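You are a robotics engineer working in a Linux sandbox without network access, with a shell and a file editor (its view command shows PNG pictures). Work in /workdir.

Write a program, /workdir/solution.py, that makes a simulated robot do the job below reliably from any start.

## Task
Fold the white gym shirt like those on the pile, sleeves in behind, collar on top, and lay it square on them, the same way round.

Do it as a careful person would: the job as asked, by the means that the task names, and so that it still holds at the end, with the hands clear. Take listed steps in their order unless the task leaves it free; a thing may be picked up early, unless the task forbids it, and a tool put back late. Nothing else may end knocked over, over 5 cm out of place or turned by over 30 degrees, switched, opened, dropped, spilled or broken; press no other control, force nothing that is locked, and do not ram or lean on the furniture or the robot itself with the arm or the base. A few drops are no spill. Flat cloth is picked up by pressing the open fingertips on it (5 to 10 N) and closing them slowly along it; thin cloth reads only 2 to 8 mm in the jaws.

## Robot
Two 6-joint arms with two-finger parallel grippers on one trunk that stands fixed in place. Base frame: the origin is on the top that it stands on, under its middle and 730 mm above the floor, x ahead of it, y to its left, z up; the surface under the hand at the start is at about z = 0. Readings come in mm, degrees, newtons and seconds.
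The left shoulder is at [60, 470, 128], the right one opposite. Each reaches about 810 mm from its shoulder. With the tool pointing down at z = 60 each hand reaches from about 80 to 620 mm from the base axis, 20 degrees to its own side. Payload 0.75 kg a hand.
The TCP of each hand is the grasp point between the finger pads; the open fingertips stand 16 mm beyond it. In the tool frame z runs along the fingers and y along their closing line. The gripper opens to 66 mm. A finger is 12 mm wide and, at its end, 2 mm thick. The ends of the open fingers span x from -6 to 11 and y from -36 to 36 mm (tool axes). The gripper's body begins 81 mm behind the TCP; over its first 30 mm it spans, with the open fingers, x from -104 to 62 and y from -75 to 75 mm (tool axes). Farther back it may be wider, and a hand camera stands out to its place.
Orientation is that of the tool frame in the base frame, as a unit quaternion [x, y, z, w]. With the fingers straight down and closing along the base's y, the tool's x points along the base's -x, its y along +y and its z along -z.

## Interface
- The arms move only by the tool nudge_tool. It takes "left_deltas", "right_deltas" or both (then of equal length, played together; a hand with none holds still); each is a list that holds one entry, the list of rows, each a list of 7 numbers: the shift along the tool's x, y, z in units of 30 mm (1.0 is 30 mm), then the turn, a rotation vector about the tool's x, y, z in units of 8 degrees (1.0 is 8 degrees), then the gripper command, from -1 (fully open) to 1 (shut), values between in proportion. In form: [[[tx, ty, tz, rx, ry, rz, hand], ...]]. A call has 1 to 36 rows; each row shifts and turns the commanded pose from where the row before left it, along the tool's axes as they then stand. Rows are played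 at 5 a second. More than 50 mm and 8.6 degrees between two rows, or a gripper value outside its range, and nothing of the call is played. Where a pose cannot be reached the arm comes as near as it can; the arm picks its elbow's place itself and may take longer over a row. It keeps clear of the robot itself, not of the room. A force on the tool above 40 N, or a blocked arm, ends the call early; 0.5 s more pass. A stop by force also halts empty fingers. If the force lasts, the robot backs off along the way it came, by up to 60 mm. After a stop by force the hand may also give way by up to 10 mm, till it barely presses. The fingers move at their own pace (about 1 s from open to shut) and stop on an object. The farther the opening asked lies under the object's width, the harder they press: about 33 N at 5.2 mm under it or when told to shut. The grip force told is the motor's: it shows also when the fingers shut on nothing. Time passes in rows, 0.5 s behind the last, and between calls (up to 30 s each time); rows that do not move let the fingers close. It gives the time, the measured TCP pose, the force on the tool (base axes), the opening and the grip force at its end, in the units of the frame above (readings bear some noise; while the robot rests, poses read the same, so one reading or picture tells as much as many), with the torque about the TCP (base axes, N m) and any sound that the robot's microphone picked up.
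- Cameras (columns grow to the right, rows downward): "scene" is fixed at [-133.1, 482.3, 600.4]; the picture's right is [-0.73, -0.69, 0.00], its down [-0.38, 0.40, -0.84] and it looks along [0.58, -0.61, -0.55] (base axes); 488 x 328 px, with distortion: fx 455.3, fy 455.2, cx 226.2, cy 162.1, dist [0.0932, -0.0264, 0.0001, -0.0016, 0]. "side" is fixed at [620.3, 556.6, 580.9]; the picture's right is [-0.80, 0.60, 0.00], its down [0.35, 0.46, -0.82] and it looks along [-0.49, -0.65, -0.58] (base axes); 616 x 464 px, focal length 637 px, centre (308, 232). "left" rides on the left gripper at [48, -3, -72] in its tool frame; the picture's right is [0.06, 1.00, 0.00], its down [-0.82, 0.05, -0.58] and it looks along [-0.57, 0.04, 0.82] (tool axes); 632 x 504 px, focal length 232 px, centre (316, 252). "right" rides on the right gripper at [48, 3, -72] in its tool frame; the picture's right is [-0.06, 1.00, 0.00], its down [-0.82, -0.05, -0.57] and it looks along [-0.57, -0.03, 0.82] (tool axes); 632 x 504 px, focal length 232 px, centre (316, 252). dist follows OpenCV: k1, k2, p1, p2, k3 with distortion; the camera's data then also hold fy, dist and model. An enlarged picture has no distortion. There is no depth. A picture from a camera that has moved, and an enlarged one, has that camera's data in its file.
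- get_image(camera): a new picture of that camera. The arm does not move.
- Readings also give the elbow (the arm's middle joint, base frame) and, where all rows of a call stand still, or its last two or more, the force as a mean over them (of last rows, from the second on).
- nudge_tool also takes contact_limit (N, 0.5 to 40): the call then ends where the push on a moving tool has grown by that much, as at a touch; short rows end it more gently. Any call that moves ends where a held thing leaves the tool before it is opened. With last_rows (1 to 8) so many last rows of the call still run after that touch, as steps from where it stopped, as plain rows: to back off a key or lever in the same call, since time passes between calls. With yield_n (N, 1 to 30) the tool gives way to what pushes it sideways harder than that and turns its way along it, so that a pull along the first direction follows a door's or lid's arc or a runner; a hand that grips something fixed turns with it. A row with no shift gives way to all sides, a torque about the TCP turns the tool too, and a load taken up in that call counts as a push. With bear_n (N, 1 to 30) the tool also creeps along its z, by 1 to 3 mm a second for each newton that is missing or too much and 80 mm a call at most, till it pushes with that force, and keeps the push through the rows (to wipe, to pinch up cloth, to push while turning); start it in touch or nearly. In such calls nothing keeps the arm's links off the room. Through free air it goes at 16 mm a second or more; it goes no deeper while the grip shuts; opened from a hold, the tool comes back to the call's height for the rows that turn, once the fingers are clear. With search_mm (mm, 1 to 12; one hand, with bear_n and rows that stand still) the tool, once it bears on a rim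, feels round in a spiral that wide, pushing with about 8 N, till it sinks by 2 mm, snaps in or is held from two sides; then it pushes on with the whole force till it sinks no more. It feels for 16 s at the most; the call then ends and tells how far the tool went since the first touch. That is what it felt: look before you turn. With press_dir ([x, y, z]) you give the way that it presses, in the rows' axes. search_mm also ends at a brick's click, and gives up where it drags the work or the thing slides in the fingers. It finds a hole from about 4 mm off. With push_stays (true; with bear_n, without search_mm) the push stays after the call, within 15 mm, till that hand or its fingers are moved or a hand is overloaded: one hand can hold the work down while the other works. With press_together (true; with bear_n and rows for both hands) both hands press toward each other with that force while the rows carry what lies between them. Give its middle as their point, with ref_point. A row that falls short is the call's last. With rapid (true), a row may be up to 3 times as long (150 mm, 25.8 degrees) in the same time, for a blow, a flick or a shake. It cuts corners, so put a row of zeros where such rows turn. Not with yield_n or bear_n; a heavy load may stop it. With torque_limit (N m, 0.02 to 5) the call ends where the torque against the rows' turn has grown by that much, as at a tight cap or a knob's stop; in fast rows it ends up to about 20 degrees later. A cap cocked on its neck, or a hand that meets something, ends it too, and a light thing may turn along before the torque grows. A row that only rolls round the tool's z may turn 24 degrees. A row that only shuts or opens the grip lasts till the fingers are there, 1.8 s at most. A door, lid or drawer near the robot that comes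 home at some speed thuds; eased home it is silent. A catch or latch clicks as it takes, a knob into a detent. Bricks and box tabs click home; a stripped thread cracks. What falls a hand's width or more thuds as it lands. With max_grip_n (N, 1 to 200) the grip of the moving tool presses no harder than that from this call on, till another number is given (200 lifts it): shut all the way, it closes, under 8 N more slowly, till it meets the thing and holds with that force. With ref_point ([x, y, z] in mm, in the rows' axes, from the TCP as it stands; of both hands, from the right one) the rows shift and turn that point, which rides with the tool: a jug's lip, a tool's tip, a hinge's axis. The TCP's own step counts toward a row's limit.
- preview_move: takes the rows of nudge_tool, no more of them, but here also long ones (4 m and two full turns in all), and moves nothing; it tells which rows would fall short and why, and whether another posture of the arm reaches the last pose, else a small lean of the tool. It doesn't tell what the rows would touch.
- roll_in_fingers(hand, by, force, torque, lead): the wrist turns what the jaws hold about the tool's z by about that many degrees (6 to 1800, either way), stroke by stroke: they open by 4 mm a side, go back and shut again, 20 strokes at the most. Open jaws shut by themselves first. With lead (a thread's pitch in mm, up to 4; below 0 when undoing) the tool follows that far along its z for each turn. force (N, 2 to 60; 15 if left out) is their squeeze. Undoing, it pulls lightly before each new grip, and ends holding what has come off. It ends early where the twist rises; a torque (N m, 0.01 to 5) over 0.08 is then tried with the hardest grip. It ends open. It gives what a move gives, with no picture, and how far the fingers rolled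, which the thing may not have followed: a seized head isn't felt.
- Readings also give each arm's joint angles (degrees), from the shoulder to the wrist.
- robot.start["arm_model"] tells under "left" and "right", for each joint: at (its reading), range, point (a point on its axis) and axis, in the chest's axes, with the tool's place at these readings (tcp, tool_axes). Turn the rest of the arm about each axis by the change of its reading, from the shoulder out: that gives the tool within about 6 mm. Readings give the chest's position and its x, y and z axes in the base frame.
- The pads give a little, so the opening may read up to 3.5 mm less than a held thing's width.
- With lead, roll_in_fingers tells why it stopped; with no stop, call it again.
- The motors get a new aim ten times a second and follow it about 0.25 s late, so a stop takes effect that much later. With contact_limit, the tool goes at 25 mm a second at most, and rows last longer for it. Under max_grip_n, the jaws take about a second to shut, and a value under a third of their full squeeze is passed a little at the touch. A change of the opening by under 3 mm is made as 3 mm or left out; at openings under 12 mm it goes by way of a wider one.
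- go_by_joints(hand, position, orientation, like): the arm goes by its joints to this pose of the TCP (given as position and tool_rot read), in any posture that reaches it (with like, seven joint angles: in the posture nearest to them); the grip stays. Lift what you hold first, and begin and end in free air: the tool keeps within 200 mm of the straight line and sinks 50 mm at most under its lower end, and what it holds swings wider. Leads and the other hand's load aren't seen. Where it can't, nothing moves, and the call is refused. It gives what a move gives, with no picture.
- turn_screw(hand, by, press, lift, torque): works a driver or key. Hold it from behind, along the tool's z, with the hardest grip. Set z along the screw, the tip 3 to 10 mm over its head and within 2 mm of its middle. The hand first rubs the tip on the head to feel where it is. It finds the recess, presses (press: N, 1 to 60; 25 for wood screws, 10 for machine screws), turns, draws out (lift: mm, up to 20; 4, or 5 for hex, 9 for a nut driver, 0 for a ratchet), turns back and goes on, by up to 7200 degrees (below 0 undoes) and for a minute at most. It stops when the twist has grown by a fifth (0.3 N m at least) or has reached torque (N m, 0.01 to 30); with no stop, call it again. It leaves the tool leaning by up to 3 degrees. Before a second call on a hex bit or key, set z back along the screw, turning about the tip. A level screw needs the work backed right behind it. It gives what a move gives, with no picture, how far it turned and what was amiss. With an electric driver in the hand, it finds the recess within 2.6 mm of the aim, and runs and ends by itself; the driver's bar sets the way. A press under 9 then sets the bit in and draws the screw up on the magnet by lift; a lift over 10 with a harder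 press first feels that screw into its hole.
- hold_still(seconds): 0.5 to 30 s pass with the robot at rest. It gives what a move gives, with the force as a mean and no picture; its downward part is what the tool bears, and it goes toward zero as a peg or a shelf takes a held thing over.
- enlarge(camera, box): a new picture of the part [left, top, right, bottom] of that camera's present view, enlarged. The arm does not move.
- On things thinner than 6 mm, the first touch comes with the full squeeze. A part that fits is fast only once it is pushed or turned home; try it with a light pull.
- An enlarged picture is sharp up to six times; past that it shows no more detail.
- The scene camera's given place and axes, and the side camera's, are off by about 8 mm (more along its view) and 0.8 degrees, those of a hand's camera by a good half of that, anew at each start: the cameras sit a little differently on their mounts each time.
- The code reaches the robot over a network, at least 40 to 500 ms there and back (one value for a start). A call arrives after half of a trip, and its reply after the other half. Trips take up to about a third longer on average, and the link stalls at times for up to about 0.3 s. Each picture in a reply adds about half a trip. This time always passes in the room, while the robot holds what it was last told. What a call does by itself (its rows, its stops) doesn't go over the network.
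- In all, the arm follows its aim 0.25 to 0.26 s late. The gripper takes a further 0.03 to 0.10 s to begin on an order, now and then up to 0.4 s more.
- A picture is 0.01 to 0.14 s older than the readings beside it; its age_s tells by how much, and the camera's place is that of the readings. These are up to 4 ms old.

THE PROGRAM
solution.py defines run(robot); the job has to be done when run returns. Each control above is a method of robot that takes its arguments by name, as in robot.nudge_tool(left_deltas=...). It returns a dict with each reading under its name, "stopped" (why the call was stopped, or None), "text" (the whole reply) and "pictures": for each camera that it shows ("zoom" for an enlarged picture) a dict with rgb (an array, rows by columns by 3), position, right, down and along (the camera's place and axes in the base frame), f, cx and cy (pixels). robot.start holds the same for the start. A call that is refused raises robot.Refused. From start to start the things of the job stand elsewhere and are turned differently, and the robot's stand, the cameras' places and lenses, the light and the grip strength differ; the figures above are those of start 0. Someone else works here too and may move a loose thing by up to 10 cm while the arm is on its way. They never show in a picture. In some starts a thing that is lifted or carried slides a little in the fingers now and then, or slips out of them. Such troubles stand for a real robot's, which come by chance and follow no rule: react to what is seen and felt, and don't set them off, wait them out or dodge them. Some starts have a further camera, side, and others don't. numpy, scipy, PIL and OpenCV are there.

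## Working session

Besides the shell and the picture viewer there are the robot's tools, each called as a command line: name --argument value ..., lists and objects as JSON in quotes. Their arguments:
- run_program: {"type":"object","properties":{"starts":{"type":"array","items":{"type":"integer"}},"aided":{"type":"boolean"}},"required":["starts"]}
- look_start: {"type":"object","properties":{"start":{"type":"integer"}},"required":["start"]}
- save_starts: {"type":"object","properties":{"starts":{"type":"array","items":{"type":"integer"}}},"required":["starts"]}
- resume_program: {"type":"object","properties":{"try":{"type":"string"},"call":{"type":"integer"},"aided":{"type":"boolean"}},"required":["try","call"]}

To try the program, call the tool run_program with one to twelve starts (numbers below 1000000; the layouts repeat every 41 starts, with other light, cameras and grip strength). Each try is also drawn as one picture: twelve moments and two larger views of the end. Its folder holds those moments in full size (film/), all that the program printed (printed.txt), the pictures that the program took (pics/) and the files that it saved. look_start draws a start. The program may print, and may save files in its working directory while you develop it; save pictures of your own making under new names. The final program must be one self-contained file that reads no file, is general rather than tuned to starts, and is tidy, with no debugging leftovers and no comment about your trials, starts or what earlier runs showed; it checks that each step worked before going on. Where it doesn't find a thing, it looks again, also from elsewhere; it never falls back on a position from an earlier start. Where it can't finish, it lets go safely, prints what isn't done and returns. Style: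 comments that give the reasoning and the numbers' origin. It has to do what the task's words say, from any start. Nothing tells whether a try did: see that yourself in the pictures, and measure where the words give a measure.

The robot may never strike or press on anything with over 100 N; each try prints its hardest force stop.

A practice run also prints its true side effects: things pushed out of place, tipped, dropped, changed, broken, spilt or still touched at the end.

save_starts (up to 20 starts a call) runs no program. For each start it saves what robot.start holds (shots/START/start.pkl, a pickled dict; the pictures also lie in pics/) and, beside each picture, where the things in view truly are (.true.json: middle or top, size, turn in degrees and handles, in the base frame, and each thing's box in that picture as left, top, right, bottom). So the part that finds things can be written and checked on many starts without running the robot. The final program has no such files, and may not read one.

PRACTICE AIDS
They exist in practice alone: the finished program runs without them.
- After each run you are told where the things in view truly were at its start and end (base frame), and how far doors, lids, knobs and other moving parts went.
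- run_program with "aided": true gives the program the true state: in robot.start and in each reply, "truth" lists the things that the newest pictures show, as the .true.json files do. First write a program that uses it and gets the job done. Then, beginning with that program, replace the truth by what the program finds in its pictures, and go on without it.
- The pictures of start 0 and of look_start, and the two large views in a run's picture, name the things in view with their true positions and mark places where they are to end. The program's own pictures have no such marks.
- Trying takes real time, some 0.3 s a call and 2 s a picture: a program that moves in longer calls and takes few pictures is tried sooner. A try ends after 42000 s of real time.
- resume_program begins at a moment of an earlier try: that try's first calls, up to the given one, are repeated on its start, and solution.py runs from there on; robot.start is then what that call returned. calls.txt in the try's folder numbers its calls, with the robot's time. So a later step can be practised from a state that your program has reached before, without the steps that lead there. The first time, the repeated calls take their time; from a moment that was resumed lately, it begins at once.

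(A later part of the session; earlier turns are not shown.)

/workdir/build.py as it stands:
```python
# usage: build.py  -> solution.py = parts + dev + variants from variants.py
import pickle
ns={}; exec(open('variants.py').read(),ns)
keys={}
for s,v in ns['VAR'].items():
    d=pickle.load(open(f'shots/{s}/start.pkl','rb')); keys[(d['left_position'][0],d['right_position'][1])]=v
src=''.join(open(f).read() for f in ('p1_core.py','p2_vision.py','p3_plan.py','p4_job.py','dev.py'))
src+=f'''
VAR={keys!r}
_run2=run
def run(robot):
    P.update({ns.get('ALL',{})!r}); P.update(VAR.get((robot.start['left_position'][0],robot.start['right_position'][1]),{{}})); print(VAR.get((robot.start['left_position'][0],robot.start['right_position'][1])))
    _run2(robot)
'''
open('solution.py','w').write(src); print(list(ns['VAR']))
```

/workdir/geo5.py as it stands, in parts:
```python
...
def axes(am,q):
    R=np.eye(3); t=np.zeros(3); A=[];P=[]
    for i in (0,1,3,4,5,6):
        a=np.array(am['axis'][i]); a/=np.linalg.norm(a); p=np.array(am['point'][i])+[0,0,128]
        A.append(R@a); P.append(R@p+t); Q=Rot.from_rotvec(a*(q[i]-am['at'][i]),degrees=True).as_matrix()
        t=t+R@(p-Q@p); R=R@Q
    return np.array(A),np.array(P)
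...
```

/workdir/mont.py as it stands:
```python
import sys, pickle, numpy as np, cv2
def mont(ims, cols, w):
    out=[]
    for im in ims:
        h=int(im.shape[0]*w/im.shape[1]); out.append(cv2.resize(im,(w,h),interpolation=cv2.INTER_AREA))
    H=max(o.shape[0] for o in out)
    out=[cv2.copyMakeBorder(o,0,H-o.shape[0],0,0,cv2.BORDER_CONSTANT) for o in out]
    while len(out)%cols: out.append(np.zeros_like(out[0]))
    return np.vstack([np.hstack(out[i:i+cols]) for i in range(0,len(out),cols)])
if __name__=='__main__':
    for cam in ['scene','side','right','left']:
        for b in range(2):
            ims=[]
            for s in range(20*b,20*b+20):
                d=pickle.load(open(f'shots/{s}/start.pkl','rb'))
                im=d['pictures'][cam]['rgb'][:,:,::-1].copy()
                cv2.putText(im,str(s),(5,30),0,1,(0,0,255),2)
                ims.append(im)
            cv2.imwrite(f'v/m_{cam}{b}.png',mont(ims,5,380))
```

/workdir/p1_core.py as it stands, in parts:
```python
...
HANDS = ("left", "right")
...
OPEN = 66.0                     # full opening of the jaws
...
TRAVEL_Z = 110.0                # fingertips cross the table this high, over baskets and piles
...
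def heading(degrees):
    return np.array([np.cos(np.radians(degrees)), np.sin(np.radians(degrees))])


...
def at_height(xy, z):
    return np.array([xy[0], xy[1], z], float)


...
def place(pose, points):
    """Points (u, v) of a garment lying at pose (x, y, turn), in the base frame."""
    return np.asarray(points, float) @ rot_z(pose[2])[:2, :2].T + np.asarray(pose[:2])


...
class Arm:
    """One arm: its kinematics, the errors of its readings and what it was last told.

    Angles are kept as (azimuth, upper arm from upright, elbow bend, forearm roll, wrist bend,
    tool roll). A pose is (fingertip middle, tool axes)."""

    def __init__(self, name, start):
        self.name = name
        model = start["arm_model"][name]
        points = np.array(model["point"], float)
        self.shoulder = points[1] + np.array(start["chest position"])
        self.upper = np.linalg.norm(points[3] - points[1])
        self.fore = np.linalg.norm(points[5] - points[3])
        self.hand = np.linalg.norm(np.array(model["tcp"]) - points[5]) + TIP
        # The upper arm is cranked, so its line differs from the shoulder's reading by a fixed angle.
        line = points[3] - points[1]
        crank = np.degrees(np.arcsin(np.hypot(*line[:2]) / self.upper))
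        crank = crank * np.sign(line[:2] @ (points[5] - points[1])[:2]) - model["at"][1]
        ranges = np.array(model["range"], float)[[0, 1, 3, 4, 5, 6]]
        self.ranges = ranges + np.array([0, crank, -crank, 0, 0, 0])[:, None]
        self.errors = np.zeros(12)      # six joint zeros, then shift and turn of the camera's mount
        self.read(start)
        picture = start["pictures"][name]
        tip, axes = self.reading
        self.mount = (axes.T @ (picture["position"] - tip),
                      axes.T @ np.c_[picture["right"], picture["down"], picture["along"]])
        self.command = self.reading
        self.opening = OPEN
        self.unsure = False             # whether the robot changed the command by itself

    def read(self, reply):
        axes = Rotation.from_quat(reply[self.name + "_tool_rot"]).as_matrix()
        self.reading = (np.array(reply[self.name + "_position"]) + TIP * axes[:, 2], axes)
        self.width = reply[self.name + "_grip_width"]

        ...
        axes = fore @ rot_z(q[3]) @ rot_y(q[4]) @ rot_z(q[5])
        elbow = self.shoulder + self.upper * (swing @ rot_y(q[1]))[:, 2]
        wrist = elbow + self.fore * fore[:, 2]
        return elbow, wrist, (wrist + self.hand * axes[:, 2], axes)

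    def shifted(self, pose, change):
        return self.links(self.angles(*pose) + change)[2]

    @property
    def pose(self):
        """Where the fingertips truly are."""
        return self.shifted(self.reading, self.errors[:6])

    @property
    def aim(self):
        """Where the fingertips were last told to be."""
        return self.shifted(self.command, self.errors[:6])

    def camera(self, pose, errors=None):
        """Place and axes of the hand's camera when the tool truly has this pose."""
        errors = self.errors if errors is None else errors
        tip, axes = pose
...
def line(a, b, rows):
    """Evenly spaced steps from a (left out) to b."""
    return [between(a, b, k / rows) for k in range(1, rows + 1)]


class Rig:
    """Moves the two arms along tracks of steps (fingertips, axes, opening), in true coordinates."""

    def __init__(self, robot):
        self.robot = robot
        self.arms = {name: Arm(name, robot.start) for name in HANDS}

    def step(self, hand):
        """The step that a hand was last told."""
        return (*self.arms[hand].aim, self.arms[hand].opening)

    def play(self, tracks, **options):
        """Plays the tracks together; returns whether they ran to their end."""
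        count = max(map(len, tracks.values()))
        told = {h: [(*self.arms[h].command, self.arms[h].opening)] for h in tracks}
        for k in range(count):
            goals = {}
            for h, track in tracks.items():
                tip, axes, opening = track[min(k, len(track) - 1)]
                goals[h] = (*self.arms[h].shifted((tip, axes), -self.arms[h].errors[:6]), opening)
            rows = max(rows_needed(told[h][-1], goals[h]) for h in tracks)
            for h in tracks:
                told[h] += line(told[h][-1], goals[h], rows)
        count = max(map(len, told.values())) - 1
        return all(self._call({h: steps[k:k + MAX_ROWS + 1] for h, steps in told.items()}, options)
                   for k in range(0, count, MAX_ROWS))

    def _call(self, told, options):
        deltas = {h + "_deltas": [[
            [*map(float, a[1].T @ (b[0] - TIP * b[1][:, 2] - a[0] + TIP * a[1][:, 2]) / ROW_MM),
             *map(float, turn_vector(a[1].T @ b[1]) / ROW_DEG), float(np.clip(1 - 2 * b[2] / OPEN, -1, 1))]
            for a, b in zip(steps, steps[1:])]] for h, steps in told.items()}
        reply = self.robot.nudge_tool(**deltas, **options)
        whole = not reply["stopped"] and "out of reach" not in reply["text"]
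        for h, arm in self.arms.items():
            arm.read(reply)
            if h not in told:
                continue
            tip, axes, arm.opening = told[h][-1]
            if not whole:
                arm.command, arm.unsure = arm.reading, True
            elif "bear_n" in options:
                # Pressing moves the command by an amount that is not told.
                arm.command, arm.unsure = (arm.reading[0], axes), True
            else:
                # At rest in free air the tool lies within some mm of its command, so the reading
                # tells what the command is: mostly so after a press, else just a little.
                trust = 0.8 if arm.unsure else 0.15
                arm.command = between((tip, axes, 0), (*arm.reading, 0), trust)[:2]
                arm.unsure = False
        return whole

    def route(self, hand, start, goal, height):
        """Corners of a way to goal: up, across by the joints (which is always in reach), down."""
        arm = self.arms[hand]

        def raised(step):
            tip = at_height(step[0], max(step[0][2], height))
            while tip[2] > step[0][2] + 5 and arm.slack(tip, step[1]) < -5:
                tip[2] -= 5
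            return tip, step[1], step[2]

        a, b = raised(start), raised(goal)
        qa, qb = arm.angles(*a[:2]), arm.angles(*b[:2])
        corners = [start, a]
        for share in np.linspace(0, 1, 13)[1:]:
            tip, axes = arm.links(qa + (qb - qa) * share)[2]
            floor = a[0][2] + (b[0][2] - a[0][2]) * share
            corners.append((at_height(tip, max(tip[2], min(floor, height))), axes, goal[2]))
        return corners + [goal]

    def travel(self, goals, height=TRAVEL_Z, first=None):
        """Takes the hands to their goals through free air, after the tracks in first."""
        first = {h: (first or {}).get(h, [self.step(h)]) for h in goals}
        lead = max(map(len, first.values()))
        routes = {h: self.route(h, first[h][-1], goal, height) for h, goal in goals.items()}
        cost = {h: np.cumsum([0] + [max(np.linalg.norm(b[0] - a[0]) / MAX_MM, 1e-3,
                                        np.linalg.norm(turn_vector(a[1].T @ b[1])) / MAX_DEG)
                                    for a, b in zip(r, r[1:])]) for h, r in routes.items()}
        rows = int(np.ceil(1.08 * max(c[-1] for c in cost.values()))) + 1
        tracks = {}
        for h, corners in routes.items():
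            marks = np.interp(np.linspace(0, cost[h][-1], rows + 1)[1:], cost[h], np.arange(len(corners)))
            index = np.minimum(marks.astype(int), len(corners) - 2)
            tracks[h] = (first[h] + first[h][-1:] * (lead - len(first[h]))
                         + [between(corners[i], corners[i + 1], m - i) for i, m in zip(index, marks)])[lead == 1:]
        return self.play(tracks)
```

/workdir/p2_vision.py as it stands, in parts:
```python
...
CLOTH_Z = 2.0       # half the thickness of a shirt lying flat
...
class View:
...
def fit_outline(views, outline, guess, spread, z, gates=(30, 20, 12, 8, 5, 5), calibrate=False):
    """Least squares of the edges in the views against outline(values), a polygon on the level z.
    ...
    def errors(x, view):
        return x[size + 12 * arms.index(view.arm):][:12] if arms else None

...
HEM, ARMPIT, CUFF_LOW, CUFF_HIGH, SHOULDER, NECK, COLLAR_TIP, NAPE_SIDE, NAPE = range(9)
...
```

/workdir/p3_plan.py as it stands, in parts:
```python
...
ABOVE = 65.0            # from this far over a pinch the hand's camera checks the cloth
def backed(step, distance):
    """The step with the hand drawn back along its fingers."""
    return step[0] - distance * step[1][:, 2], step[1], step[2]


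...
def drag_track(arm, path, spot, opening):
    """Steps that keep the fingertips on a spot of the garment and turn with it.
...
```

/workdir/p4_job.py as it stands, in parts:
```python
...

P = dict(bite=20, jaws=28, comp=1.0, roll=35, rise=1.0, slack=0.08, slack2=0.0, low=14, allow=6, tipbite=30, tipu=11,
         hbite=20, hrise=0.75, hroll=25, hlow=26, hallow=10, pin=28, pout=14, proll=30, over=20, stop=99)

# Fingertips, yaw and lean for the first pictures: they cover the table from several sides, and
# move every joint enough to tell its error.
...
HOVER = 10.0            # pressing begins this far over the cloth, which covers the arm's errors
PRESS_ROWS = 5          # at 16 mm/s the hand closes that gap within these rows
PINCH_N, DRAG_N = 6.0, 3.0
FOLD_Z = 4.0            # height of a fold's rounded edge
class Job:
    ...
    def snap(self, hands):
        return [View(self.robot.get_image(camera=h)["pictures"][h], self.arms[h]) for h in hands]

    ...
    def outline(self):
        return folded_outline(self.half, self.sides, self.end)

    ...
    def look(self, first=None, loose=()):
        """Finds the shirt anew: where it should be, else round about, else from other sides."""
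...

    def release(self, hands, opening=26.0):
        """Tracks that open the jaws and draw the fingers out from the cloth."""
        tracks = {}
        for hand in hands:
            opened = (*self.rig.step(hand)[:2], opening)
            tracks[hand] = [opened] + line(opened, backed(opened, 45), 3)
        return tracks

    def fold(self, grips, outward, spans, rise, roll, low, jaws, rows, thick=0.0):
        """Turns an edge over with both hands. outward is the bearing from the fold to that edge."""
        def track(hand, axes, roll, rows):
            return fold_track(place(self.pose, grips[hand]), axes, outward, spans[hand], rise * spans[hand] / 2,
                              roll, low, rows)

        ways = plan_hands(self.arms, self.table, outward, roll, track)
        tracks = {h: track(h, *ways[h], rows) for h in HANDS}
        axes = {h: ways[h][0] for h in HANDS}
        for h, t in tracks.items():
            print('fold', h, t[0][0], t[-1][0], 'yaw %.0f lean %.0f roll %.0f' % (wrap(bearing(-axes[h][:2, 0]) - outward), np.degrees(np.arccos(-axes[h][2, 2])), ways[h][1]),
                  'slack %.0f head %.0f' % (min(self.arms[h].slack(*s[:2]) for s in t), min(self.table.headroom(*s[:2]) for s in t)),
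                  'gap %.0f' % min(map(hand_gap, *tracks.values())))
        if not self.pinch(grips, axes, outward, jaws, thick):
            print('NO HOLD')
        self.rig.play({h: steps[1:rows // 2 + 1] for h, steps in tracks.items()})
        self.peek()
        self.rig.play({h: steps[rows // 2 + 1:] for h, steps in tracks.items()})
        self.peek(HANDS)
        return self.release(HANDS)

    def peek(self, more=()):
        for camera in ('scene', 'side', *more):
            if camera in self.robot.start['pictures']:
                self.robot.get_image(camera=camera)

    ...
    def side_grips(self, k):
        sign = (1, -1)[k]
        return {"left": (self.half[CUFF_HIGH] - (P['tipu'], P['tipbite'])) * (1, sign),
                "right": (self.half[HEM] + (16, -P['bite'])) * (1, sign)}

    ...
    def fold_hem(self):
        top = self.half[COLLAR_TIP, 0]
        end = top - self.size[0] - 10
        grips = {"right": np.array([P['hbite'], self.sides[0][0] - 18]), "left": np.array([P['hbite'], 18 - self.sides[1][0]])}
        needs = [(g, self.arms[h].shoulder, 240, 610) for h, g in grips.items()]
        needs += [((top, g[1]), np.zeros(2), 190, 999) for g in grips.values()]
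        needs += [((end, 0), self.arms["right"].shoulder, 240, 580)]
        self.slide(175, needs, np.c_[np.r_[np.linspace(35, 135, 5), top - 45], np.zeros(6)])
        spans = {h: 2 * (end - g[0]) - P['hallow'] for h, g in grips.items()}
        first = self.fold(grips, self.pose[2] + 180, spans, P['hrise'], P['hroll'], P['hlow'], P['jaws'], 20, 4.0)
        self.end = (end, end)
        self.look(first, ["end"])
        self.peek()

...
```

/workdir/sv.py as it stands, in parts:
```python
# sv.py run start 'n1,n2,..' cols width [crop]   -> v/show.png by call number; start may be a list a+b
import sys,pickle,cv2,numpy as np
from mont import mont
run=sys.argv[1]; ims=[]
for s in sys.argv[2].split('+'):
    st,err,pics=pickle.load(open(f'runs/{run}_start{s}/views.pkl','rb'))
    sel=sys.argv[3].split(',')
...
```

```bash
cd /workdir && python3 - <<'E'
import re
s=open('p1_core.py').read()
s=s.replace('''        self.command = self.reading
        self.opening = OPEN
        self.unsure = False             # whether the robot changed the command by itself
''','''        self.opening = OPEN             # what the jaws were last told
''')
s=s.replace('''    @property
    def aim(self):
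        """Where the fingertips were last told to be."""
        return self.shifted(self.command, self.errors[:6])

''','')
s=s.replace('''"""One arm: its kinematics, the errors of its readings and what it was last told.''','''"""One arm: its kinematics, its readings and their errors.''')
s=s.replace('''    """Moves the two arms along tracks of steps (fingertips, axes, opening), in true coordinates."""
''','''    """Moves the two arms along tracks of steps (fingertips, axes, opening), in true coordinates.

    Friction stops a hand several mm short of its command. Each call counts its rows from where the
    hand is read to be, so that lag cancels in a call that goes on the way the last one ended."""
''')
s=s.replace('''        """The step that a hand was last told."""
        return (*self.arms[hand].aim, self.arms[hand].opening)''','''        """The step at which a hand stands."""
        return (*self.arms[hand].pose, self.arms[hand].opening)''')
s=s.replace("told = {h: [(*self.arms[h].command, self.arms[h].opening)] for h in tracks}","told = {h: [(*self.arms[h].reading, self.arms[h].opening)] for h in tracks}")
a=s.index('        whole = not reply["stopped"]'); b=s.index('    def route(')
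s=s[:a]+'''        for h, arm in self.arms.items():
            arm.read(reply)
            if h in told:
                arm.opening = told[h][-1][2]
        return not reply["stopped"] and "out of reach" not in reply["text"]

'''+s[b:]
open('p1_core.py','w').write(s)

s=open('p4_job.py').read()
a=s.index('P = dict('); b=s.index('# Fingertips, yaw and lean')
s=s[:a]+'''P = dict(out=-6, jaws=42, comp=0.0, close=1, force=7.0, roll=35, rise=1.0, slack=0.08, slack2=0.0, low=14, allow=6, tipout=-12, tipu=11, hemu=18,
         hout=-6, hjaws=42, hrise=0.75, hroll=25, hlow=26, hallow=10, pin=28, pout=14, proll=30, over=20, stop=99)

'''+s[b:]
a=s.index('        tracks = {}\n        for hand, arm in self.arms.items():\n            steps = drag_track'); b=s.index('    def release(')
s=s[:a]+'''        tracks = {h: drag_track(arm, path, contacts[h], 20.0) for h, arm in self.arms.items()}
        self.rig.travel({h: backed(track[0], 35) for h, track in tracks.items()})
        self.press({h: track[0] for h, track in tracks.items()}, DRAG_N)
        self.rig.play({h: self.onward(h, track[1:]) for h, track in tracks.items()}, bear_n=DRAG_N)
        self.pose = goal
        self.look({h: line(self.rig.step(h), backed(self.rig.step(h), 50), 2) for h in HANDS})

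    def onward(self, hand, steps):
        """The steps at the height at which the hand now bears."""
        return [(at_height(tip, self.arms[hand].pose[0][2]), axes, opening) for tip, axes, opening in steps]

    def press(self, steps, force):
        """Sets the fingertips down on the steps, from a little above, till they bear with this force."""
        self.rig.play({h: line(self.rig.step(h), backed(step, HOVER), 3) for h, step in steps.items()})
        for _ in range(3):
            self.rig.play({h: [self.rig.step(h)] * PRESS_ROWS for h in steps}, bear_n=force)
            if all(self.arms[h].pose[0][2] < step[0][2] + 5 for h, step in steps.items()):
                return

    def pinch(self, grips, axes, outward, jaws, thick=0.0):
        """Pinches up the cloth just outside the grips (points of the shirt); tells whether all hold."""
        def steps(hand, jaws):
            across = axes[hand][:, 1] * np.sign(axes[hand][:2, 1] @ heading(outward))
            tip = at_height(place(self.pose, grips[hand]), CLOTH_Z + thick)
            return (tip + across * jaws / 2, axes[hand], jaws), across * jaws / 2

        hands = list(grips)
        for attempt in range(3):
            self.rig.travel({h: backed(steps(h, jaws)[0], ABOVE) for h in hands}, height=TRAVEL_Z if attempt == 0 else 30)
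            for h, view in zip(hands, self.snap(hands)):
                v, b = fit_outline([view], lambda p: place(p, self.outline()), self.pose, np.array([8.0, 8, 1]), FOLD_Z, (10, 6, 4))
                print('   hover', h, place(v, grips[h]) - place(self.pose, grips[h]), '%.2f' % b, 'goal', steps(h, jaws)[0][0])
            self.press({h: steps(h, jaws)[0] for h in hands}, P['force'])
            self.snap(hands)
            tracks = {}
            for h in hands:
                tip, now, _ = self.rig.step(h)
                shut = (tip - P['comp'] * steps(h, jaws)[1], now, 0.0)
                tracks[h] = line(self.rig.step(h), shut, P['close']) + [shut] * (2 if P['close'] > 1 or P['comp'] else 1)
            self.rig.play(tracks, bear_n=P['force'])
            self.snap(hands)
            print('PINCH', attempt, jaws, {h: self.arms[h].width for h in hands})
            hands = [h for h in hands if self.arms[h].width < 1.5]
            if not hands:
                return True
            jaws = min(jaws + 10, OPEN)
            self.rig.play({h: line(self.rig.step(h), backed(self.rig.step(h), 30), 2) for h in hands})
        return False

'''+s[b:]
s=s.replace("PINCH_N, DRAG_N = 6.0, 3.0","DRAG_N = 3.0")
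s=s.replace('''        self.rig.play({h: steps[1:rows // 2 + 1] for h, steps in tracks.items()})
        self.peek()
        self.rig.play({h: steps[rows // 2 + 1:] for h, steps in tracks.items()})
''','''        self.rig.play({h: steps[1:-3] for h, steps in tracks.items()})
        self.peek()
        self.rig.play({h: steps[-3:] for h, steps in tracks.items()})
''')
s=s.replace('''{"left": (self.half[CUFF_HIGH] - (P['tipu'], P['tipbite'])) * (1, sign),
                "right": (self.half[HEM] + (16, -P['bite'])) * (1, sign)}''','''{"left": (self.half[CUFF_HIGH] - (P['tipu'], P['jaws'] - P['tipout'])) * (1, sign),
                "right": (self.half[HEM] + (P['hemu'], P['out'] - P['jaws'])) * (1, sign)}''')
s=s.replace("P['hbite']","P['hjaws'] - P['hout']").replace("P['hlow'], P['jaws'], 20","P['hlow'], P['hjaws'], 20")
open('p4_job.py','w').write(s)
E
cat > variants.py <<'E'
ALL=dict(stop=1)
VAR={0:{}, 1:dict(out=10,tipout=0), 2:dict(out=10,tipout=0,comp=1.,close=4), 4:dict(jaws=32), 5:dict(jaws=58,out=20,tipout=10),
 7:dict(jaws=36,out=10,tipout=0,force=10.), 8:dict(close=6), 9:dict(comp=1.,close=4), 13:dict(force=4.5), 15:dict(jaws=32,out=0,tipout=-8,close=5,comp=1.),
 19:dict(jaws=50,out=18,tipout=8,close=7,comp=1.), 20:dict(jaws=26,force=10.,out=-8)}
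E
python3 build.py; python3 mock.py 0 v | head -60
```

```text
[0, 1, 2, 4, 5, 7, 8, 9, 13, 15, 19, 20]
== 0
      call rows 9 slack 22 11 gap 405 handgap 253 head 999 post 329 t=3
      call rows 12 slack 22 11 gap 565 handgap 372 head 999 post 350 t=6
      call rows 20 slack 13 11 gap 585 handgap 403 head 999 post 396 t=11
      call rows 11 slack 16 23 gap 511 handgap 342 head 999 post 241 t=14
      call rows 9 slack 28 24 gap 426 handgap 215 head 999 post 248 t=16
      call rows 9 slack 30 28 gap 330 handgap 156 head 999 post 277 t=19
   room [ 80.  68.  60.  60.  64.  64.  43.  40.  56.  77.  96. 110.]
slide [135. 120.   1.] -> [ 348. -112.   90.] {'left': array([390.,  66.]), 'right': array([ 40., -66.])} 23
      call rows 12 slack 16 19 gap 274 handgap 85 head 134 post 161 t=22
      call rows 3 slack 23 24 gap 300 handgap 188 head 109 post 161 t=23
      call rows 5 slack 23 24 gap 301 handgap 188 head 109 post 161 t=25
      call rows 22 slack 25 25 gap 316 handgap 188 head 99 post 167 t=30
      call rows 14 slack 33 21 gap 348 handgap 147 head 124 post 262 t=34
fold left [557. 218.   2.] [329. 218.  14.] yaw -90 lean 0 roll 35 slack 18 head 50 gap 103
fold right [466. -94.   2.] [420. -94.  14.] yaw 90 lean 0 roll 35 slack 20 head 50 gap 103
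   !! call rows 12 slack 0 -2 gap 262 handgap 48 head 164 post 280 t=37
      call rows 3 slack 5 10 gap 325 handgap 106 head 109 post 392 t=39
      call rows 5 slack 11 15 gap 325 handgap 106 head 109 post 393 t=40
      call rows 2 slack 12 15 gap 325 handgap 106 head 99 post 393 t=42
PINCH 0 42 {'left': 3.0, 'right': 3.0}
      call rows 11 slack 24 22 gap 313 handgap 103 head 77 post 321 t=45
      call rows 3 slack 21 29 gap 317 handgap 104 head 50 post 299 t=46
      call rows 13 slack 21 29 gap 321 handgap 104 head 50 post 212 t=49
fold left [139. 218.   2.] [367. 218.  14.] yaw 90 lean 0 roll 35 slack 25 head 50 gap 103
fold right [230. -94.   2.] [276. -94.  14.] yaw -90 lean 0 roll 35 slack 27 head 50 gap 103
      call rows 7 slack 30 45 gap 325 handgap 105 head 164 post 215 t=52
      call rows 3 slack 24 42 gap 325 handgap 106 head 109 post 229 t=53
      call rows 5 slack 24 42 gap 325 handgap 106 head 109 post 229 t=55
      call rows 2 slack 24 40 gap 325 handgap 106 head 99 post 229 t=56
PINCH 0 42 {'left': 3.0, 'right': 3.0}
      call rows 11 slack 28 33 gap 313 handgap 103 head 77 post 254 t=59
      call rows 3 slack 29 27 gap 317 handgap 104 head 50 post 337 t=60
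      call rows 15 slack 13 18 gap 299 handgap 84 head 50 post 262 t=64
   room [128. 116. 101.  92.  88.  92. 111. 116. 101.  97. 104. 116.]
slide [ 348. -112.   90.] -> [612.   0. 180.] {'left': array([406.,   0.]), 'right': array([85.,  0.])} 23
      call rows 11 slack 41 23 gap 317 handgap 125 head 134 post 268 t=67
      call rows 3 slack 36 26 gap 321 handgap 135 head 109 post 307 t=69
      call rows 5 slack 36 26 gap 321 handgap 135 head 109 post 307 t=70
      call rows 22 slack 33 18 gap 230 handgap 86 head 40 post 197 t=76
      call rows 12 slack 34 23 gap 214 handgap 14 head 61 post 197 t=79
fold left [564.  74.   2.] [230.  74.  26.] yaw -75 lean 20 roll 25 slack 8 head 56 gap 23
fold right [564. -74.   2.] [230. -74.  26.] yaw 75 lean 28 roll 25 slack 7 head 45 gap 23
   !! call rows 10 slack -2 13 gap 240 handgap 31 head 120 post 334 t=82
   !! call rows 3 slack -7 13 gap 245 handgap 42 head 71 post 441 t=83
   !! call rows 5 slack -7 13 gap 245 handgap 42 head 71 post 441 t=85
   !! call rows 2 slack -10 10 gap 234 handgap 30 head 59 post 440 t=86
PINCH 0 42 {'right': 3.0, 'left': 3.0}
      call rows 17 slack 12 9 gap 226 handgap 23 head 78 post 214 t=90
      call rows 3 slack 15 7 gap 226 handgap 23 head 45 post 193 t=92
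      call rows 12 slack 15 7 gap 226 handgap 23 head 45 post 192 t=95
carry [364.   0.   2.] 1.5459252361793763
      call rows 9 slack 99 0 gap 279 handgap 81 head 176 post 266 t=97
      call rows 3 slack 99 10 gap 295 handgap 150 head 121 post 319 t=99
      call rows 5 slack 99 15 gap 305 handgap 174 head 121 post 319 t=101
      call rows 2 slack 99 16 gap 314 handgap 191 head 97 post 319 t=102
PINCH 0 42 {'right': 3.0}
      call rows 12 slack 46 9 gap 258 handgap 44 head 122 post 238 t=105
lay [(array([ 454., -347.,  293.]), '27', array([ 17.,   2., -98.])), (array([ 454., -347.,  248.]), '36', array([ 17.,   2., -98.])), (array([ 229., -335.,   56.]), '10', array([ 34.,   1., -94.]))]
      call rows 15 slack 12 12 gap 270 handgap 54 head 280 post 203 t=109
```

run_program --starts '[0,1,2,4,5,7,8,9,13,15,19,20]' --aided true

```text
start 0: the program ran to its end; ended at 84 s after 79 calls; force stops 0; side effects: none; picture: runs/011_start0/film.png
truly, at the start (base frame, mm): white gym shirt middle [366.0, 122.0, 2.0], its own corners (two of the hem, then the upper outer ends) [[137.0, -47.0, 2.0], [133.0, 286.0, 2.0], [478.0, 376.0, 3.0], [484.0, -129.0, 3.0]], the middle of its top edge [569.0, 125.0, 2.0], 100% lying open; peg basket middle [362.0, 520.0, 35.0], turned -90.0 degrees; folded gym shirt middle [324.0, -340.0, 31.0], turned -93.0 degrees; folded gym shirt middle [334.0, -351.0, 10.0], turned -95.0 degrees
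truly, at the end (base frame, mm): white gym shirt middle [341.0, 126.0, 8.0], its own corners (two of the hem, then the upper outer ends) [[350.0, -110.0, 20.0], [281.0, -93.0, 20.0], [387.0, 232.0, 23.0], [300.0, 235.0, 19.0]], the middle of its top edge [374.0, 325.0, 2.0], 48% lying open; peg basket middle [362.0, 520.0, 35.0], turned -90.0 degrees; folded gym shirt middle [324.0, -340.0, 31.0], turned -93.0 degrees; folded gym shirt middle [334.0, -351.0, 10.0], turned -95.0 degrees
{}

start 1: the program ran to its end; ended at 107 s after 79 calls; force stops 0; side effects: none; picture: runs/011_start1/film.png
truly, at the start (base frame, mm): white gym shirt middle [416.0, 35.0, 2.0], its own corners (two of the hem, then the upper outer ends) [[214.0, -167.0, 2.0], [161.0, 162.0, 2.0], [488.0, 302.0, 3.0], [570.0, -195.0, 3.0]], the middle of its top edge [616.0, 68.0, 2.0], 100% lying open; peg basket middle [312.0, 470.0, 35.0], turned -90.0 degrees; folded gym shirt middle [399.0, -407.0, 31.0], turned -75.0 degrees; folded gym shirt middle [413.0, -406.0, 10.0], turned -78.0 degrees
truly, at the end (base frame, mm): white gym shirt middle [345.0, 112.0, 7.0], its own corners (two of the hem, then the upper outer ends) [[363.0, -118.0, 14.0], [301.0, -104.0, 16.0], [402.0, 220.0, 30.0], [300.0, 212.0, 15.0]], the middle of its top edge [378.0, 313.0, 2.0], 48% lying open; peg basket middle [312.0, 470.0, 35.0], turned -90.0 degrees; folded gym shirt middle [399.0, -407.0, 31.0], turned -75.0 degrees
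{'out': 10, 'tipout': 0}

start 2: the program ran to its end; ended at 97 s after 72 calls; force stops 0; side effects: none; picture: runs/011_start2/film.png
truly, at the start (base frame, mm): white gym shirt middle [376.0, 120.0, 2.0], its own corners (two of the hem, then the upper outer ends) [[152.0, -56.0, 2.0], [138.0, 277.0, 2.0], [480.0, 377.0, 3.0], [501.0, -127.0, 3.0]], the middle of its top edge [579.0, 129.0, 2.0], 100% lying open; folded gym shirt middle [218.0, -269.0, 31.0], turned -92.0 degrees; peg basket middle [312.0, 570.0, 35.0], turned -90.0 degrees; folded gym shirt middle [228.0, -280.0, 10.0], turned -95.0 degrees
truly, at the end (base frame, mm): white gym shirt middle [344.0, 122.0, 7.0], its own corners (two of the hem, then the upper outer ends) [[349.0, -101.0, 19.0], [282.0, -101.0, 13.0], [404.0, 223.0, 28.0], [295.0, 242.0, 13.0]], the middle of its top edge [357.0, 323.0, 2.0], 51% lying open; folded gym shirt middle [218.0, -269.0, 31.0], turned -92.0 degrees; folded gym shirt middle [228.0, -280.0, 10.0], turned -95.0 degrees; peg basket middle [312.0, 570.0, 35.0], turned -90.0 degrees
{'out': 10, 'tipout': 0, 'comp': 1.0, 'close': 4}

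start 4: the program ran to its end; ended at 86 s after 71 calls; force stops 0; side effects: none; picture: runs/011_start4/film.png
truly, at the start (base frame, mm): white gym shirt middle [424.0, 106.0, 2.0], its own corners (two of the hem, then the upper outer ends) [[171.0, -25.0, 2.0], [219.0, 304.0, 2.0], [574.0, 339.0, 3.0], [501.0, -160.0, 3.0]], the middle of its top edge [625.0, 77.0, 2.0], 100% lying open; folded gym shirt middle [276.0, -285.0, 31.0], turned -98.0 degrees; peg basket middle [362.0, 520.0, 35.0], turned -90.0 degrees; folded gym shirt middle [284.0, -300.0, 10.0], turned -101.0 degrees
truly, at the end (base frame, mm): white gym shirt middle [329.0, 121.0, 8.0], its own corners (two of the hem, then the upper outer ends) [[360.0, -114.0, 23.0], [285.0, -100.0, 18.0], [373.0, 226.0, 15.0], [304.0, 211.0, 24.0]], the middle of its top edge [349.0, 323.0, 2.0], 50% lying open; folded gym shirt middle [276.0, -285.0, 31.0], turned -98.0 degrees; folded gym shirt middle [284.0, -300.0, 10.0], turned -101.0 degrees; peg basket middle [362.0, 520.0, 35.0], turned -90.0 degrees
{'jaws': 32}

start 5: the program ran to its end; ended at 88 s after 71 calls; force stops 0; side effects: none; picture: runs/011_start5/film.png
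truly, at the start (base frame, mm): white gym shirt middle [437.0, 92.0, 2.0], its own corners (two of the hem, then the upper outer ends) [[200.0, -67.0, 2.0], [212.0, 266.0, 2.0], [561.0, 340.0, 3.0], [543.0, -164.0, 3.0]], the middle of its top edge [640.0, 85.0, 2.0], 100% lying open; peg basket middle [362.0, 470.0, 35.0], turned -90.0 degrees; folded gym shirt middle [331.0, -371.0, 31.0], turned -96.0 degrees; folded gym shirt middle [340.0, -385.0, 10.0], turned -98.0 degrees
truly, at the end (base frame, mm): white gym shirt middle [327.0, 114.0, 7.0], its own corners (two of the hem, then the upper outer ends) [[343.0, -119.0, 12.0], [281.0, -112.0, 16.0], [390.0, 214.0, 31.0], [279.0, 217.0, 21.0]], the middle of its top edge [344.0, 316.0, 2.0], 48% lying open; peg basket middle [362.0, 470.0, 35.0], turned -90.0 degrees; folded gym shirt middle [331.0, -371.0, 31.0], turned -96.0 degrees; folded gym shirt middle [340.0, -385.0, 10.0], turned -98.0 degrees
{'jaws': 58, 'out': 20, 'tipout': 10}

start 7: the program ran to its end; ended at 83 s after 80 calls; force stops 0; side effects: none; picture: runs/011_start7/film.png
truly, at the start (base frame, mm): white gym shirt middle [379.0, 98.0, 2.0], its own corners (two of the hem, then the upper outer ends) [[151.0, -72.0, 2.0], [145.0, 260.0, 2.0], [490.0, 352.0, 3.0], [498.0, -152.0, 3.0]], the middle of its top edge [582.0, 102.0, 2.0], 100% lying open; folded gym shirt middle [291.0, -322.0, 31.0], turned -115.0 degrees; peg basket middle [362.0, 520.0, 35.0], turned -90.0 degrees; folded gym shirt middle [295.0, -328.0, 10.0], turned -118.0 degrees
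truly, at the end (base frame, mm): white gym shirt middle [334.0, 111.0, 7.0], its own corners (two of the hem, then the upper outer ends) [[357.0, -112.0, 11.0], [296.0, -109.0, 18.0], [398.0, 222.0, 20.0], [265.0, 218.0, 17.0]], the middle of its top edge [345.0, 312.0, 2.0], 48% lying open; folded gym shirt middle [291.0, -322.0, 31.0], turned -115.0 degrees; folded gym shirt middle [295.0, -328.0, 10.0], turned -118.0 degrees; peg basket middle [362.0, 520.0, 35.0], turned -90.0 degrees
{'jaws': 36, 'out': 10, 'tipout': 0, 'force': 10.0}

start 8: the program ran to its end; ended at 91 s after 71 calls; force stops 0; side effects: none; picture: runs/011_start8/film.png
truly, at the start (base frame, mm): white gym shirt middle [376.0, 100.0, 2.0], its own corners (two of the hem, then the upper outer ends) [[171.0, -99.0, 2.0], [123.0, 231.0, 2.0], [453.0, 366.0, 3.0], [527.0, -133.0, 3.0]], the middle of its top edge [577.0, 130.0, 2.0], 100% lying open; folded gym shirt middle [275.0, -315.0, 31.0], turned -73.0 degrees; folded gym shirt middle [288.0, -315.0, 10.0], turned -76.0 degrees; peg basket middle [362.0, 520.0, 35.0], turned -90.0 degrees
truly, at the end (base frame, mm): white gym shirt middle [351.0, 119.0, 9.0], its own corners (two of the hem, then the upper outer ends) [[406.0, -104.0, 36.0], [312.0, -110.0, 22.0], [393.0, 226.0, 30.0], [300.0, 216.0, 24.0]], the middle of its top edge [348.0, 322.0, 2.0], 48% lying open; folded gym shirt middle [275.0, -315.0, 31.0], turned -73.0 degrees; folded gym shirt middle [288.0, -315.0, 10.0], turned -76.0 degrees; peg basket middle [362.0, 520.0, 35.0], turned -90.0 degrees
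{'close': 6}

start 9: the program ran to its end; ended at 94 s after 71 calls; force stops 0; side effects: none; picture: runs/011_start9/film.png
truly, at the start (base frame, mm): white gym shirt middle [399.0, 128.0, 2.0], its own corners (two of the hem, then the upper outer ends) [[141.0, 7.0, 2.0], [202.0, 334.0, 2.0], [558.0, 355.0, 3.0], [465.0, -141.0, 3.0]], the middle of its top edge [598.0, 91.0, 2.0], 100% lying open; peg basket middle [312.0, 570.0, 35.0], turned -90.0 degrees; folded gym shirt middle [370.0, -293.0, 31.0], turned -96.0 degrees; folded gym shirt middle [379.0, -307.0, 10.0], turned -99.0 degrees
truly, at the end (base frame, mm): white gym shirt middle [338.0, 118.0, 8.0], its own corners (two of the hem, then the upper outer ends) [[345.0, -114.0, 18.0], [269.0, -103.0, 27.0], [380.0, 222.0, 34.0], [293.0, 220.0, 17.0]], the middle of its top edge [358.0, 319.0, 2.0], 49% lying open; folded gym shirt middle [370.0, -293.0, 31.0], turned -96.0 degrees; folded gym shirt middle [379.0, -307.0, 10.0], turned -99.0 degrees; peg basket middle [312.0, 570.0, 35.0], turned -90.0 degrees
{'comp': 1.0, 'close': 4}

start 13: the program ran to its end; ended at 93 s after 71 calls; force stops 0; side effects: none; picture: runs/011_start13/film.png
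truly, at the start (base frame, mm): white gym shirt middle [373.0, 74.0, 2.0], its own corners (two of the hem, then the upper outer ends) [[159.0, -115.0, 2.0], [126.0, 216.0, 2.0], [462.0, 336.0, 3.0], [512.0, -166.0, 3.0]], the middle of its top edge [575.0, 94.0, 2.0], 100% lying open; peg basket middle [362.0, 520.0, 35.0], turned -90.0 degrees; folded gym shirt middle [295.0, -388.0, 31.0], turned -98.0 degrees; folded gym shirt middle [304.0, -403.0, 10.0], turned -101.0 degrees
truly, at the end (base frame, mm): white gym shirt middle [347.0, 118.0, 8.0], its own corners (two of the hem, then the upper outer ends) [[367.0, -113.0, 20.0], [317.0, -106.0, 19.0], [384.0, 228.0, 25.0], [314.0, 221.0, 18.0]], the middle of its top edge [359.0, 321.0, 2.0], 48% lying open; peg basket middle [362.0, 520.0, 35.0], turned -90.0 degrees; folded gym shirt middle [295.0, -388.0, 31.0], turned -98.0 degrees; folded gym shirt middle [304.0, -403.0, 10.0], turned -101.0 degrees
{'force': 4.5}

start 15: the program ran to its end; ended at 76 s after 71 calls; force stops 0; side effects: none; picture: runs/011_start15/film.png
truly, at the start (base frame, mm): white gym shirt middle [319.0, 147.0, 2.0], its own corners (two of the hem, then the upper outer ends) [[70.0, 9.0, 2.0], [108.0, 339.0, 2.0], [462.0, 385.0, 3.0], [404.0, -117.0, 3.0]], the middle of its top edge [521.0, 124.0, 2.0], 100% lying open; folded gym shirt middle [331.0, -289.0, 31.0], turned -74.0 degrees; folded gym shirt middle [345.0, -288.0, 10.0], turned -77.0 degrees; peg basket middle [312.0, 520.0, 35.0], turned -90.0 degrees
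truly, at the end (base frame, mm): white gym shirt middle [326.0, 115.0, 7.0], its own corners (two of the hem, then the upper outer ends) [[334.0, -113.0, 17.0], [255.0, -102.0, 13.0], [398.0, 203.0, 41.0], [283.0, 221.0, 18.0]], the middle of its top edge [354.0, 315.0, 2.0], 49% lying open; folded gym shirt middle [331.0, -289.0, 31.0], turned -74.0 degrees; folded gym shirt middle [345.0, -288.0, 10.0], turned -77.0 degrees; peg basket middle [312.0, 520.0, 35.0], turned -90.0 degrees
{'jaws': 32, 'out': 0, 'tipout': -8, 'close': 5, 'comp': 1.0}

start 19: the program ran to its end; ended at 76 s after 71 calls; force stops 0; side effects: none; picture: runs/011_start19/film.png
truly, at the start (base frame, mm): white gym shirt middle [371.0, 116.0, 2.0], its own corners (two of the hem, then the upper outer ends) [[114.0, -8.0, 2.0], [172.0, 320.0, 2.0], [528.0, 345.0, 3.0], [440.0, -153.0, 3.0]], the middle of its top edge [571.0, 81.0, 2.0], 100% lying open; folded gym shirt middle [211.0, -263.0, 31.0], turned -104.0 degrees; folded gym shirt middle [218.0, -275.0, 10.0], turned -106.0 degrees; peg basket middle [362.0, 570.0, 35.0], turned -90.0 degrees
truly, at the end (base frame, mm): white gym shirt middle [346.0, 123.0, 7.0], its own corners (two of the hem, then the upper outer ends) [[351.0, -104.0, 25.0], [266.0, -91.0, 12.0], [423.0, 221.0, 32.0], [305.0, 249.0, 10.0]], the middle of its top edge [366.0, 321.0, 2.0], 52% lying open; folded gym shirt middle [211.0, -263.0, 31.0], turned -104.0 degrees; folded gym shirt middle [218.0, -275.0, 10.0], turned -106.0 degrees; peg basket middle [362.0, 570.0, 35.0], turned -90.0 degrees
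{'jaws': 50, 'out': 18, 'tipout': 8, 'close': 7, 'comp': 1.0}

start 20: the program ran to its end; ended at 101 s after 71 calls; force stops 0; side effects: none; picture: runs/011_start20/film.png
truly, at the start (base frame, mm): white gym shirt middle [344.0, 62.0, 2.0], its own corners (two of the hem, then the upper outer ends) [[106.0, -95.0, 2.0], [120.0, 238.0, 2.0], [470.0, 309.0, 3.0], [448.0, -195.0, 3.0]], the middle of its top edge [547.0, 53.0, 2.0], 100% lying open; folded gym shirt middle [274.0, -377.0, 31.0], turned -79.0 degrees; folded gym shirt middle [288.0, -376.0, 10.0], turned -82.0 degrees; peg basket middle [362.0, 520.0, 35.0], turned -90.0 degrees
truly, at the end (base frame, mm): white gym shirt middle [345.0, 129.0, 8.0], its own corners (two of the hem, then the upper outer ends) [[367.0, -100.0, 12.0], [258.0, -85.0, 12.0], [394.0, 233.0, 32.0], [306.0, 247.0, 17.0]], the middle of its top edge [366.0, 327.0, 2.0], 50% lying open; peg basket middle [362.0, 520.0, 35.0], turned -90.0 degrees; folded gym shirt middle [274.0, -377.0, 31.0], turned -79.0 degrees; folded gym shirt middle [288.0, -376.0, 10.0], turned -82.0 degrees
{'jaws': 26, 'force': 10.0, 'out': -8}
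```

```bash
cd /workdir && for s in 0 1 2 4 5 7 8 9 13 15 19 20; do echo "== $s $(head -1 runs/011_start$s/log.txt)"; grep -E "PINCH|stopped|measure|END|Trace|Error" runs/011_start$s/log.txt | sed 's/measure.*->//' | cut -c1-150 | tr '\n' '|'; echo; done; python3 sv.py 011 0+1+2+4+5+7+8+9+13+15+19+20 'r-1' 4 480 130,0,510,300
```

```text
== 0   #1 nudge_tool rows=9 {} t=2.4 (+2.4) wall=6
 [ 311.4 -100.6   82.4    0.     0.     0.     0.     0.     0. ] borne 0.79|PINCH 0 42 {'left': 0.0, 'right': 4.1}|PINCH 1 52 {'left': 3.5}| [ 329.3 -106.9   81.6    0.    11.4    0.     0.    80.9   77.8] borne 0.99|PINCH 0 42 {'left': 3.2, 'right': 3.2}| [ 321.8 -108.8   83.2    9.8    7.2   91.8   83.6   83.9   76.3] borne 1.00|END t=83 wall=1758|
== 1   #1 nudge_tool rows=8 {} t=2.3 (+2.3) wall=6
 [ 329.4 -111.4   86.9    0.     0.     0.     0.     0.     0. ] borne 1.00|PINCH 0 42 {'left': 0.0, 'right': 2.2}|PINCH 1 52 {'left': 4.8}| [ 354.5 -109.1   84.8    0.     0.3    0.     0.    86.4   65.8] borne 1.00|PINCH 0 42 {'left': 5.5, 'right': 2.2}| [ 333.4 -114.9   84.3    2.     1.    88.2   88.9   87.5   65.9] borne 1.00|END t=105 wall=1971|
== 2   #1 nudge_tool rows=7 {} t=2.2 (+2.2) wall=6
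 [ 314.5 -104.6   83.6    0.     0.     0.     0.     0.     0. ] borne 0.86|PINCH 0 42 {'left': 2.5, 'right': 4.0}| [ 322.5 -109.5   84.8    0.     6.4    0.     0.    91.4   98.7] borne 1.00|PINCH 0 42 {'left': 4.5, 'right': 3.0}| [ 318.2 -112.2   85.2    3.     8.4   91.6   75.1   92.7   98.7] borne 0.99|END t=95 wall=1730|
== 4   #1 nudge_tool rows=9 {} t=2.5 (+2.5) wall=7
 [ 321.1 -114.4   86.7    0.     0.     0.     0.     0.     0. ] borne 0.95|PINCH 0 32 {'left': 2.1, 'right': 3.9}| [ 328.9 -107.1   83.7    0.     3.6    0.     0.    93.6   66.7] borne 1.00|PINCH 0 32 {'left': 1.9, 'right': 3.8}| [ 327.9 -111.4   86.8    5.2    4.5   95.8   87.7   94.8   65.8] borne 1.00|END t=86 wall=1780|
== 5   #1 nudge_tool rows=8 {} t=2.3 (+2.3) wall=6
 [ 317.6 -125.7   86.1    0.     0.     0.     0.     0.     0. ] borne 0.93|PINCH 0 58 {'left': 3.2, 'right': 3.5}| [ 337.7 -122.2   84.5    0.     9.9    0.     0.    76.3   78.3] borne 1.00|PINCH 0 58 {'left': 4.6, 'right': 4.9}| [ 327.6 -124.9   87.2    5.3    7.    98.8   77.    78.8   76.2] borne 1.00|END t=87 wall=1572|
== 7   #1 nudge_tool rows=8 {} t=2.2 (+2.2) wall=6
 [ 331.1 -110.8   88.5    0.     0.     0.     0.     0.     0. ] borne 1.00|PINCH 0 36 {'left': 2.2, 'right': 1.3}|PINCH 1 46 {'right': 2.2}| [ 353.7 -116.3   88.4    0.     5.4    0.     0.    84.3   81.2] borne 1.00|PINCH 0 36 {'left': 2.2, 'right': 2.6}| [ 344.4 -119.3   89.6    5.1    7.8   97.2   86.1   85.9   80.5] borne 1.00|END t=82 wall=1603|
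== 8   #1 nudge_tool rows=9 {} t=2.4 (+2.4) wall=7
 [ 340.4 -110.4   87.4    0.     0.     0.     0.     0.     0. ] borne 0.94|  #33 nudge_tool rows=8 {'bear_n': 7.0} t=51.6 (+7.7) wall=770 stopped in row 5 (right hand): the held thing left the tool; the commanded pose is now |PINCH 0 42 {'left': 6.7, 'right': 11.6}| [ 354.7 -114.1   88.3    0.     8.2    0.     0.    94.4   91.7] borne 1.00|PINCH 0 42 {'left': 3.0, 'right': 6.5}| [ 348.7 -114.6   90.6    2.7    9.5   90.3   67.    94.8   89.4] borne 0.98|END t=90 wall=1787|
== 9   #1 nudge_tool rows=10 {} t=2.7 (+2.7) wall=7
 [ 318.6 -114.3   84.3    0.     0.     0.     0.     0.     0. ] borne 0.96|PINCH 0 42 {'left': 4.2, 'right': 4.3}| [ 322.6 -112.4   84.2    0.     8.1    0.     0.    91.3   87.2] borne 1.00|PINCH 0 42 {'left': 3.9, 'right': 5.0}| [ 312.8 -115.7   84.     4.2    6.9   88.8   72.2   91.3   87.7] borne 1.00|END t=93 wall=1804|
== 13   #1 nudge_tool rows=9 {} t=2.5 (+2.5) wall=7
 [ 337.3 -112.    87.4    0.     0.     0.     0.     0.     0. ] borne 1.00|PINCH 0 42 {'left': 4.4, 'right': 4.8}| [ 357.9 -113.6   88.1    0.     4.2    0.     0.    79.4   81.8] borne 1.00|PINCH 0 42 {'left': 3.5, 'right': 4.6}| [ 344.6 -116.7   88.2    3.     2.8   88.6   80.5   80.2   80.5] borne 1.00|END t=92 wall=2089|
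== 15   #1 nudge_tool rows=10 {} t=2.6 (+2.6) wall=7
 [ 289.8 -110.4   81.     0.     0.     0.     0.     0.     0. ] borne 0.93|PINCH 0 32 {'left': 2.2, 'right': 2.2}| [ 296.8 -115.1   80.5    0.     7.8    0.     0.   100.6   83.2] borne 1.00|PINCH 0 32 {'left': 1.9, 'right': 3.5}| [ 294.  -117.8   82.     6.1    7.8   88.7   75.3  100.4   84.4] borne 1.00|END t=75 wall=1345|
== 19   #1 nudge_tool rows=10 {} t=2.6 (+2.6) wall=7
 [307.2 -97.   80.8   0.    0.    0.    0.    0.    0. ] borne 0.73|PINCH 0 50 {'left': 2.0, 'right': 5.9}| [ 311.2 -102.9   81.2    0.     7.5    0.     0.    98.1   89.5] borne 0.94|PINCH 0 50 {'left': 4.5, 'right': 3.9}| [ 306.3 -107.4   82.6    6.     9.7   87.5   74.4   97.    99.9] borne 1.00|END t=75 wall=1452|
== 20   #1 nudge_tool rows=7 {} t=2.2 (+2.2) wall=6
 [317.3 -93.5  81.8   0.    0.    0.    0.    0.    0. ] borne 0.70|PINCH 0 26 {'left': 1.7, 'right': 2.1}| [330.  -98.9  83.5   0.    6.    0.    0.   90.5  87.9] borne 0.92|PINCH 0 26 {'left': 2.3, 'right': 1.7}| [ 319.8 -105.5   83.4    6.8   13.2   89.1   77.9   91.6   94. ] borne 1.00|END t=98 wall=1761|
```

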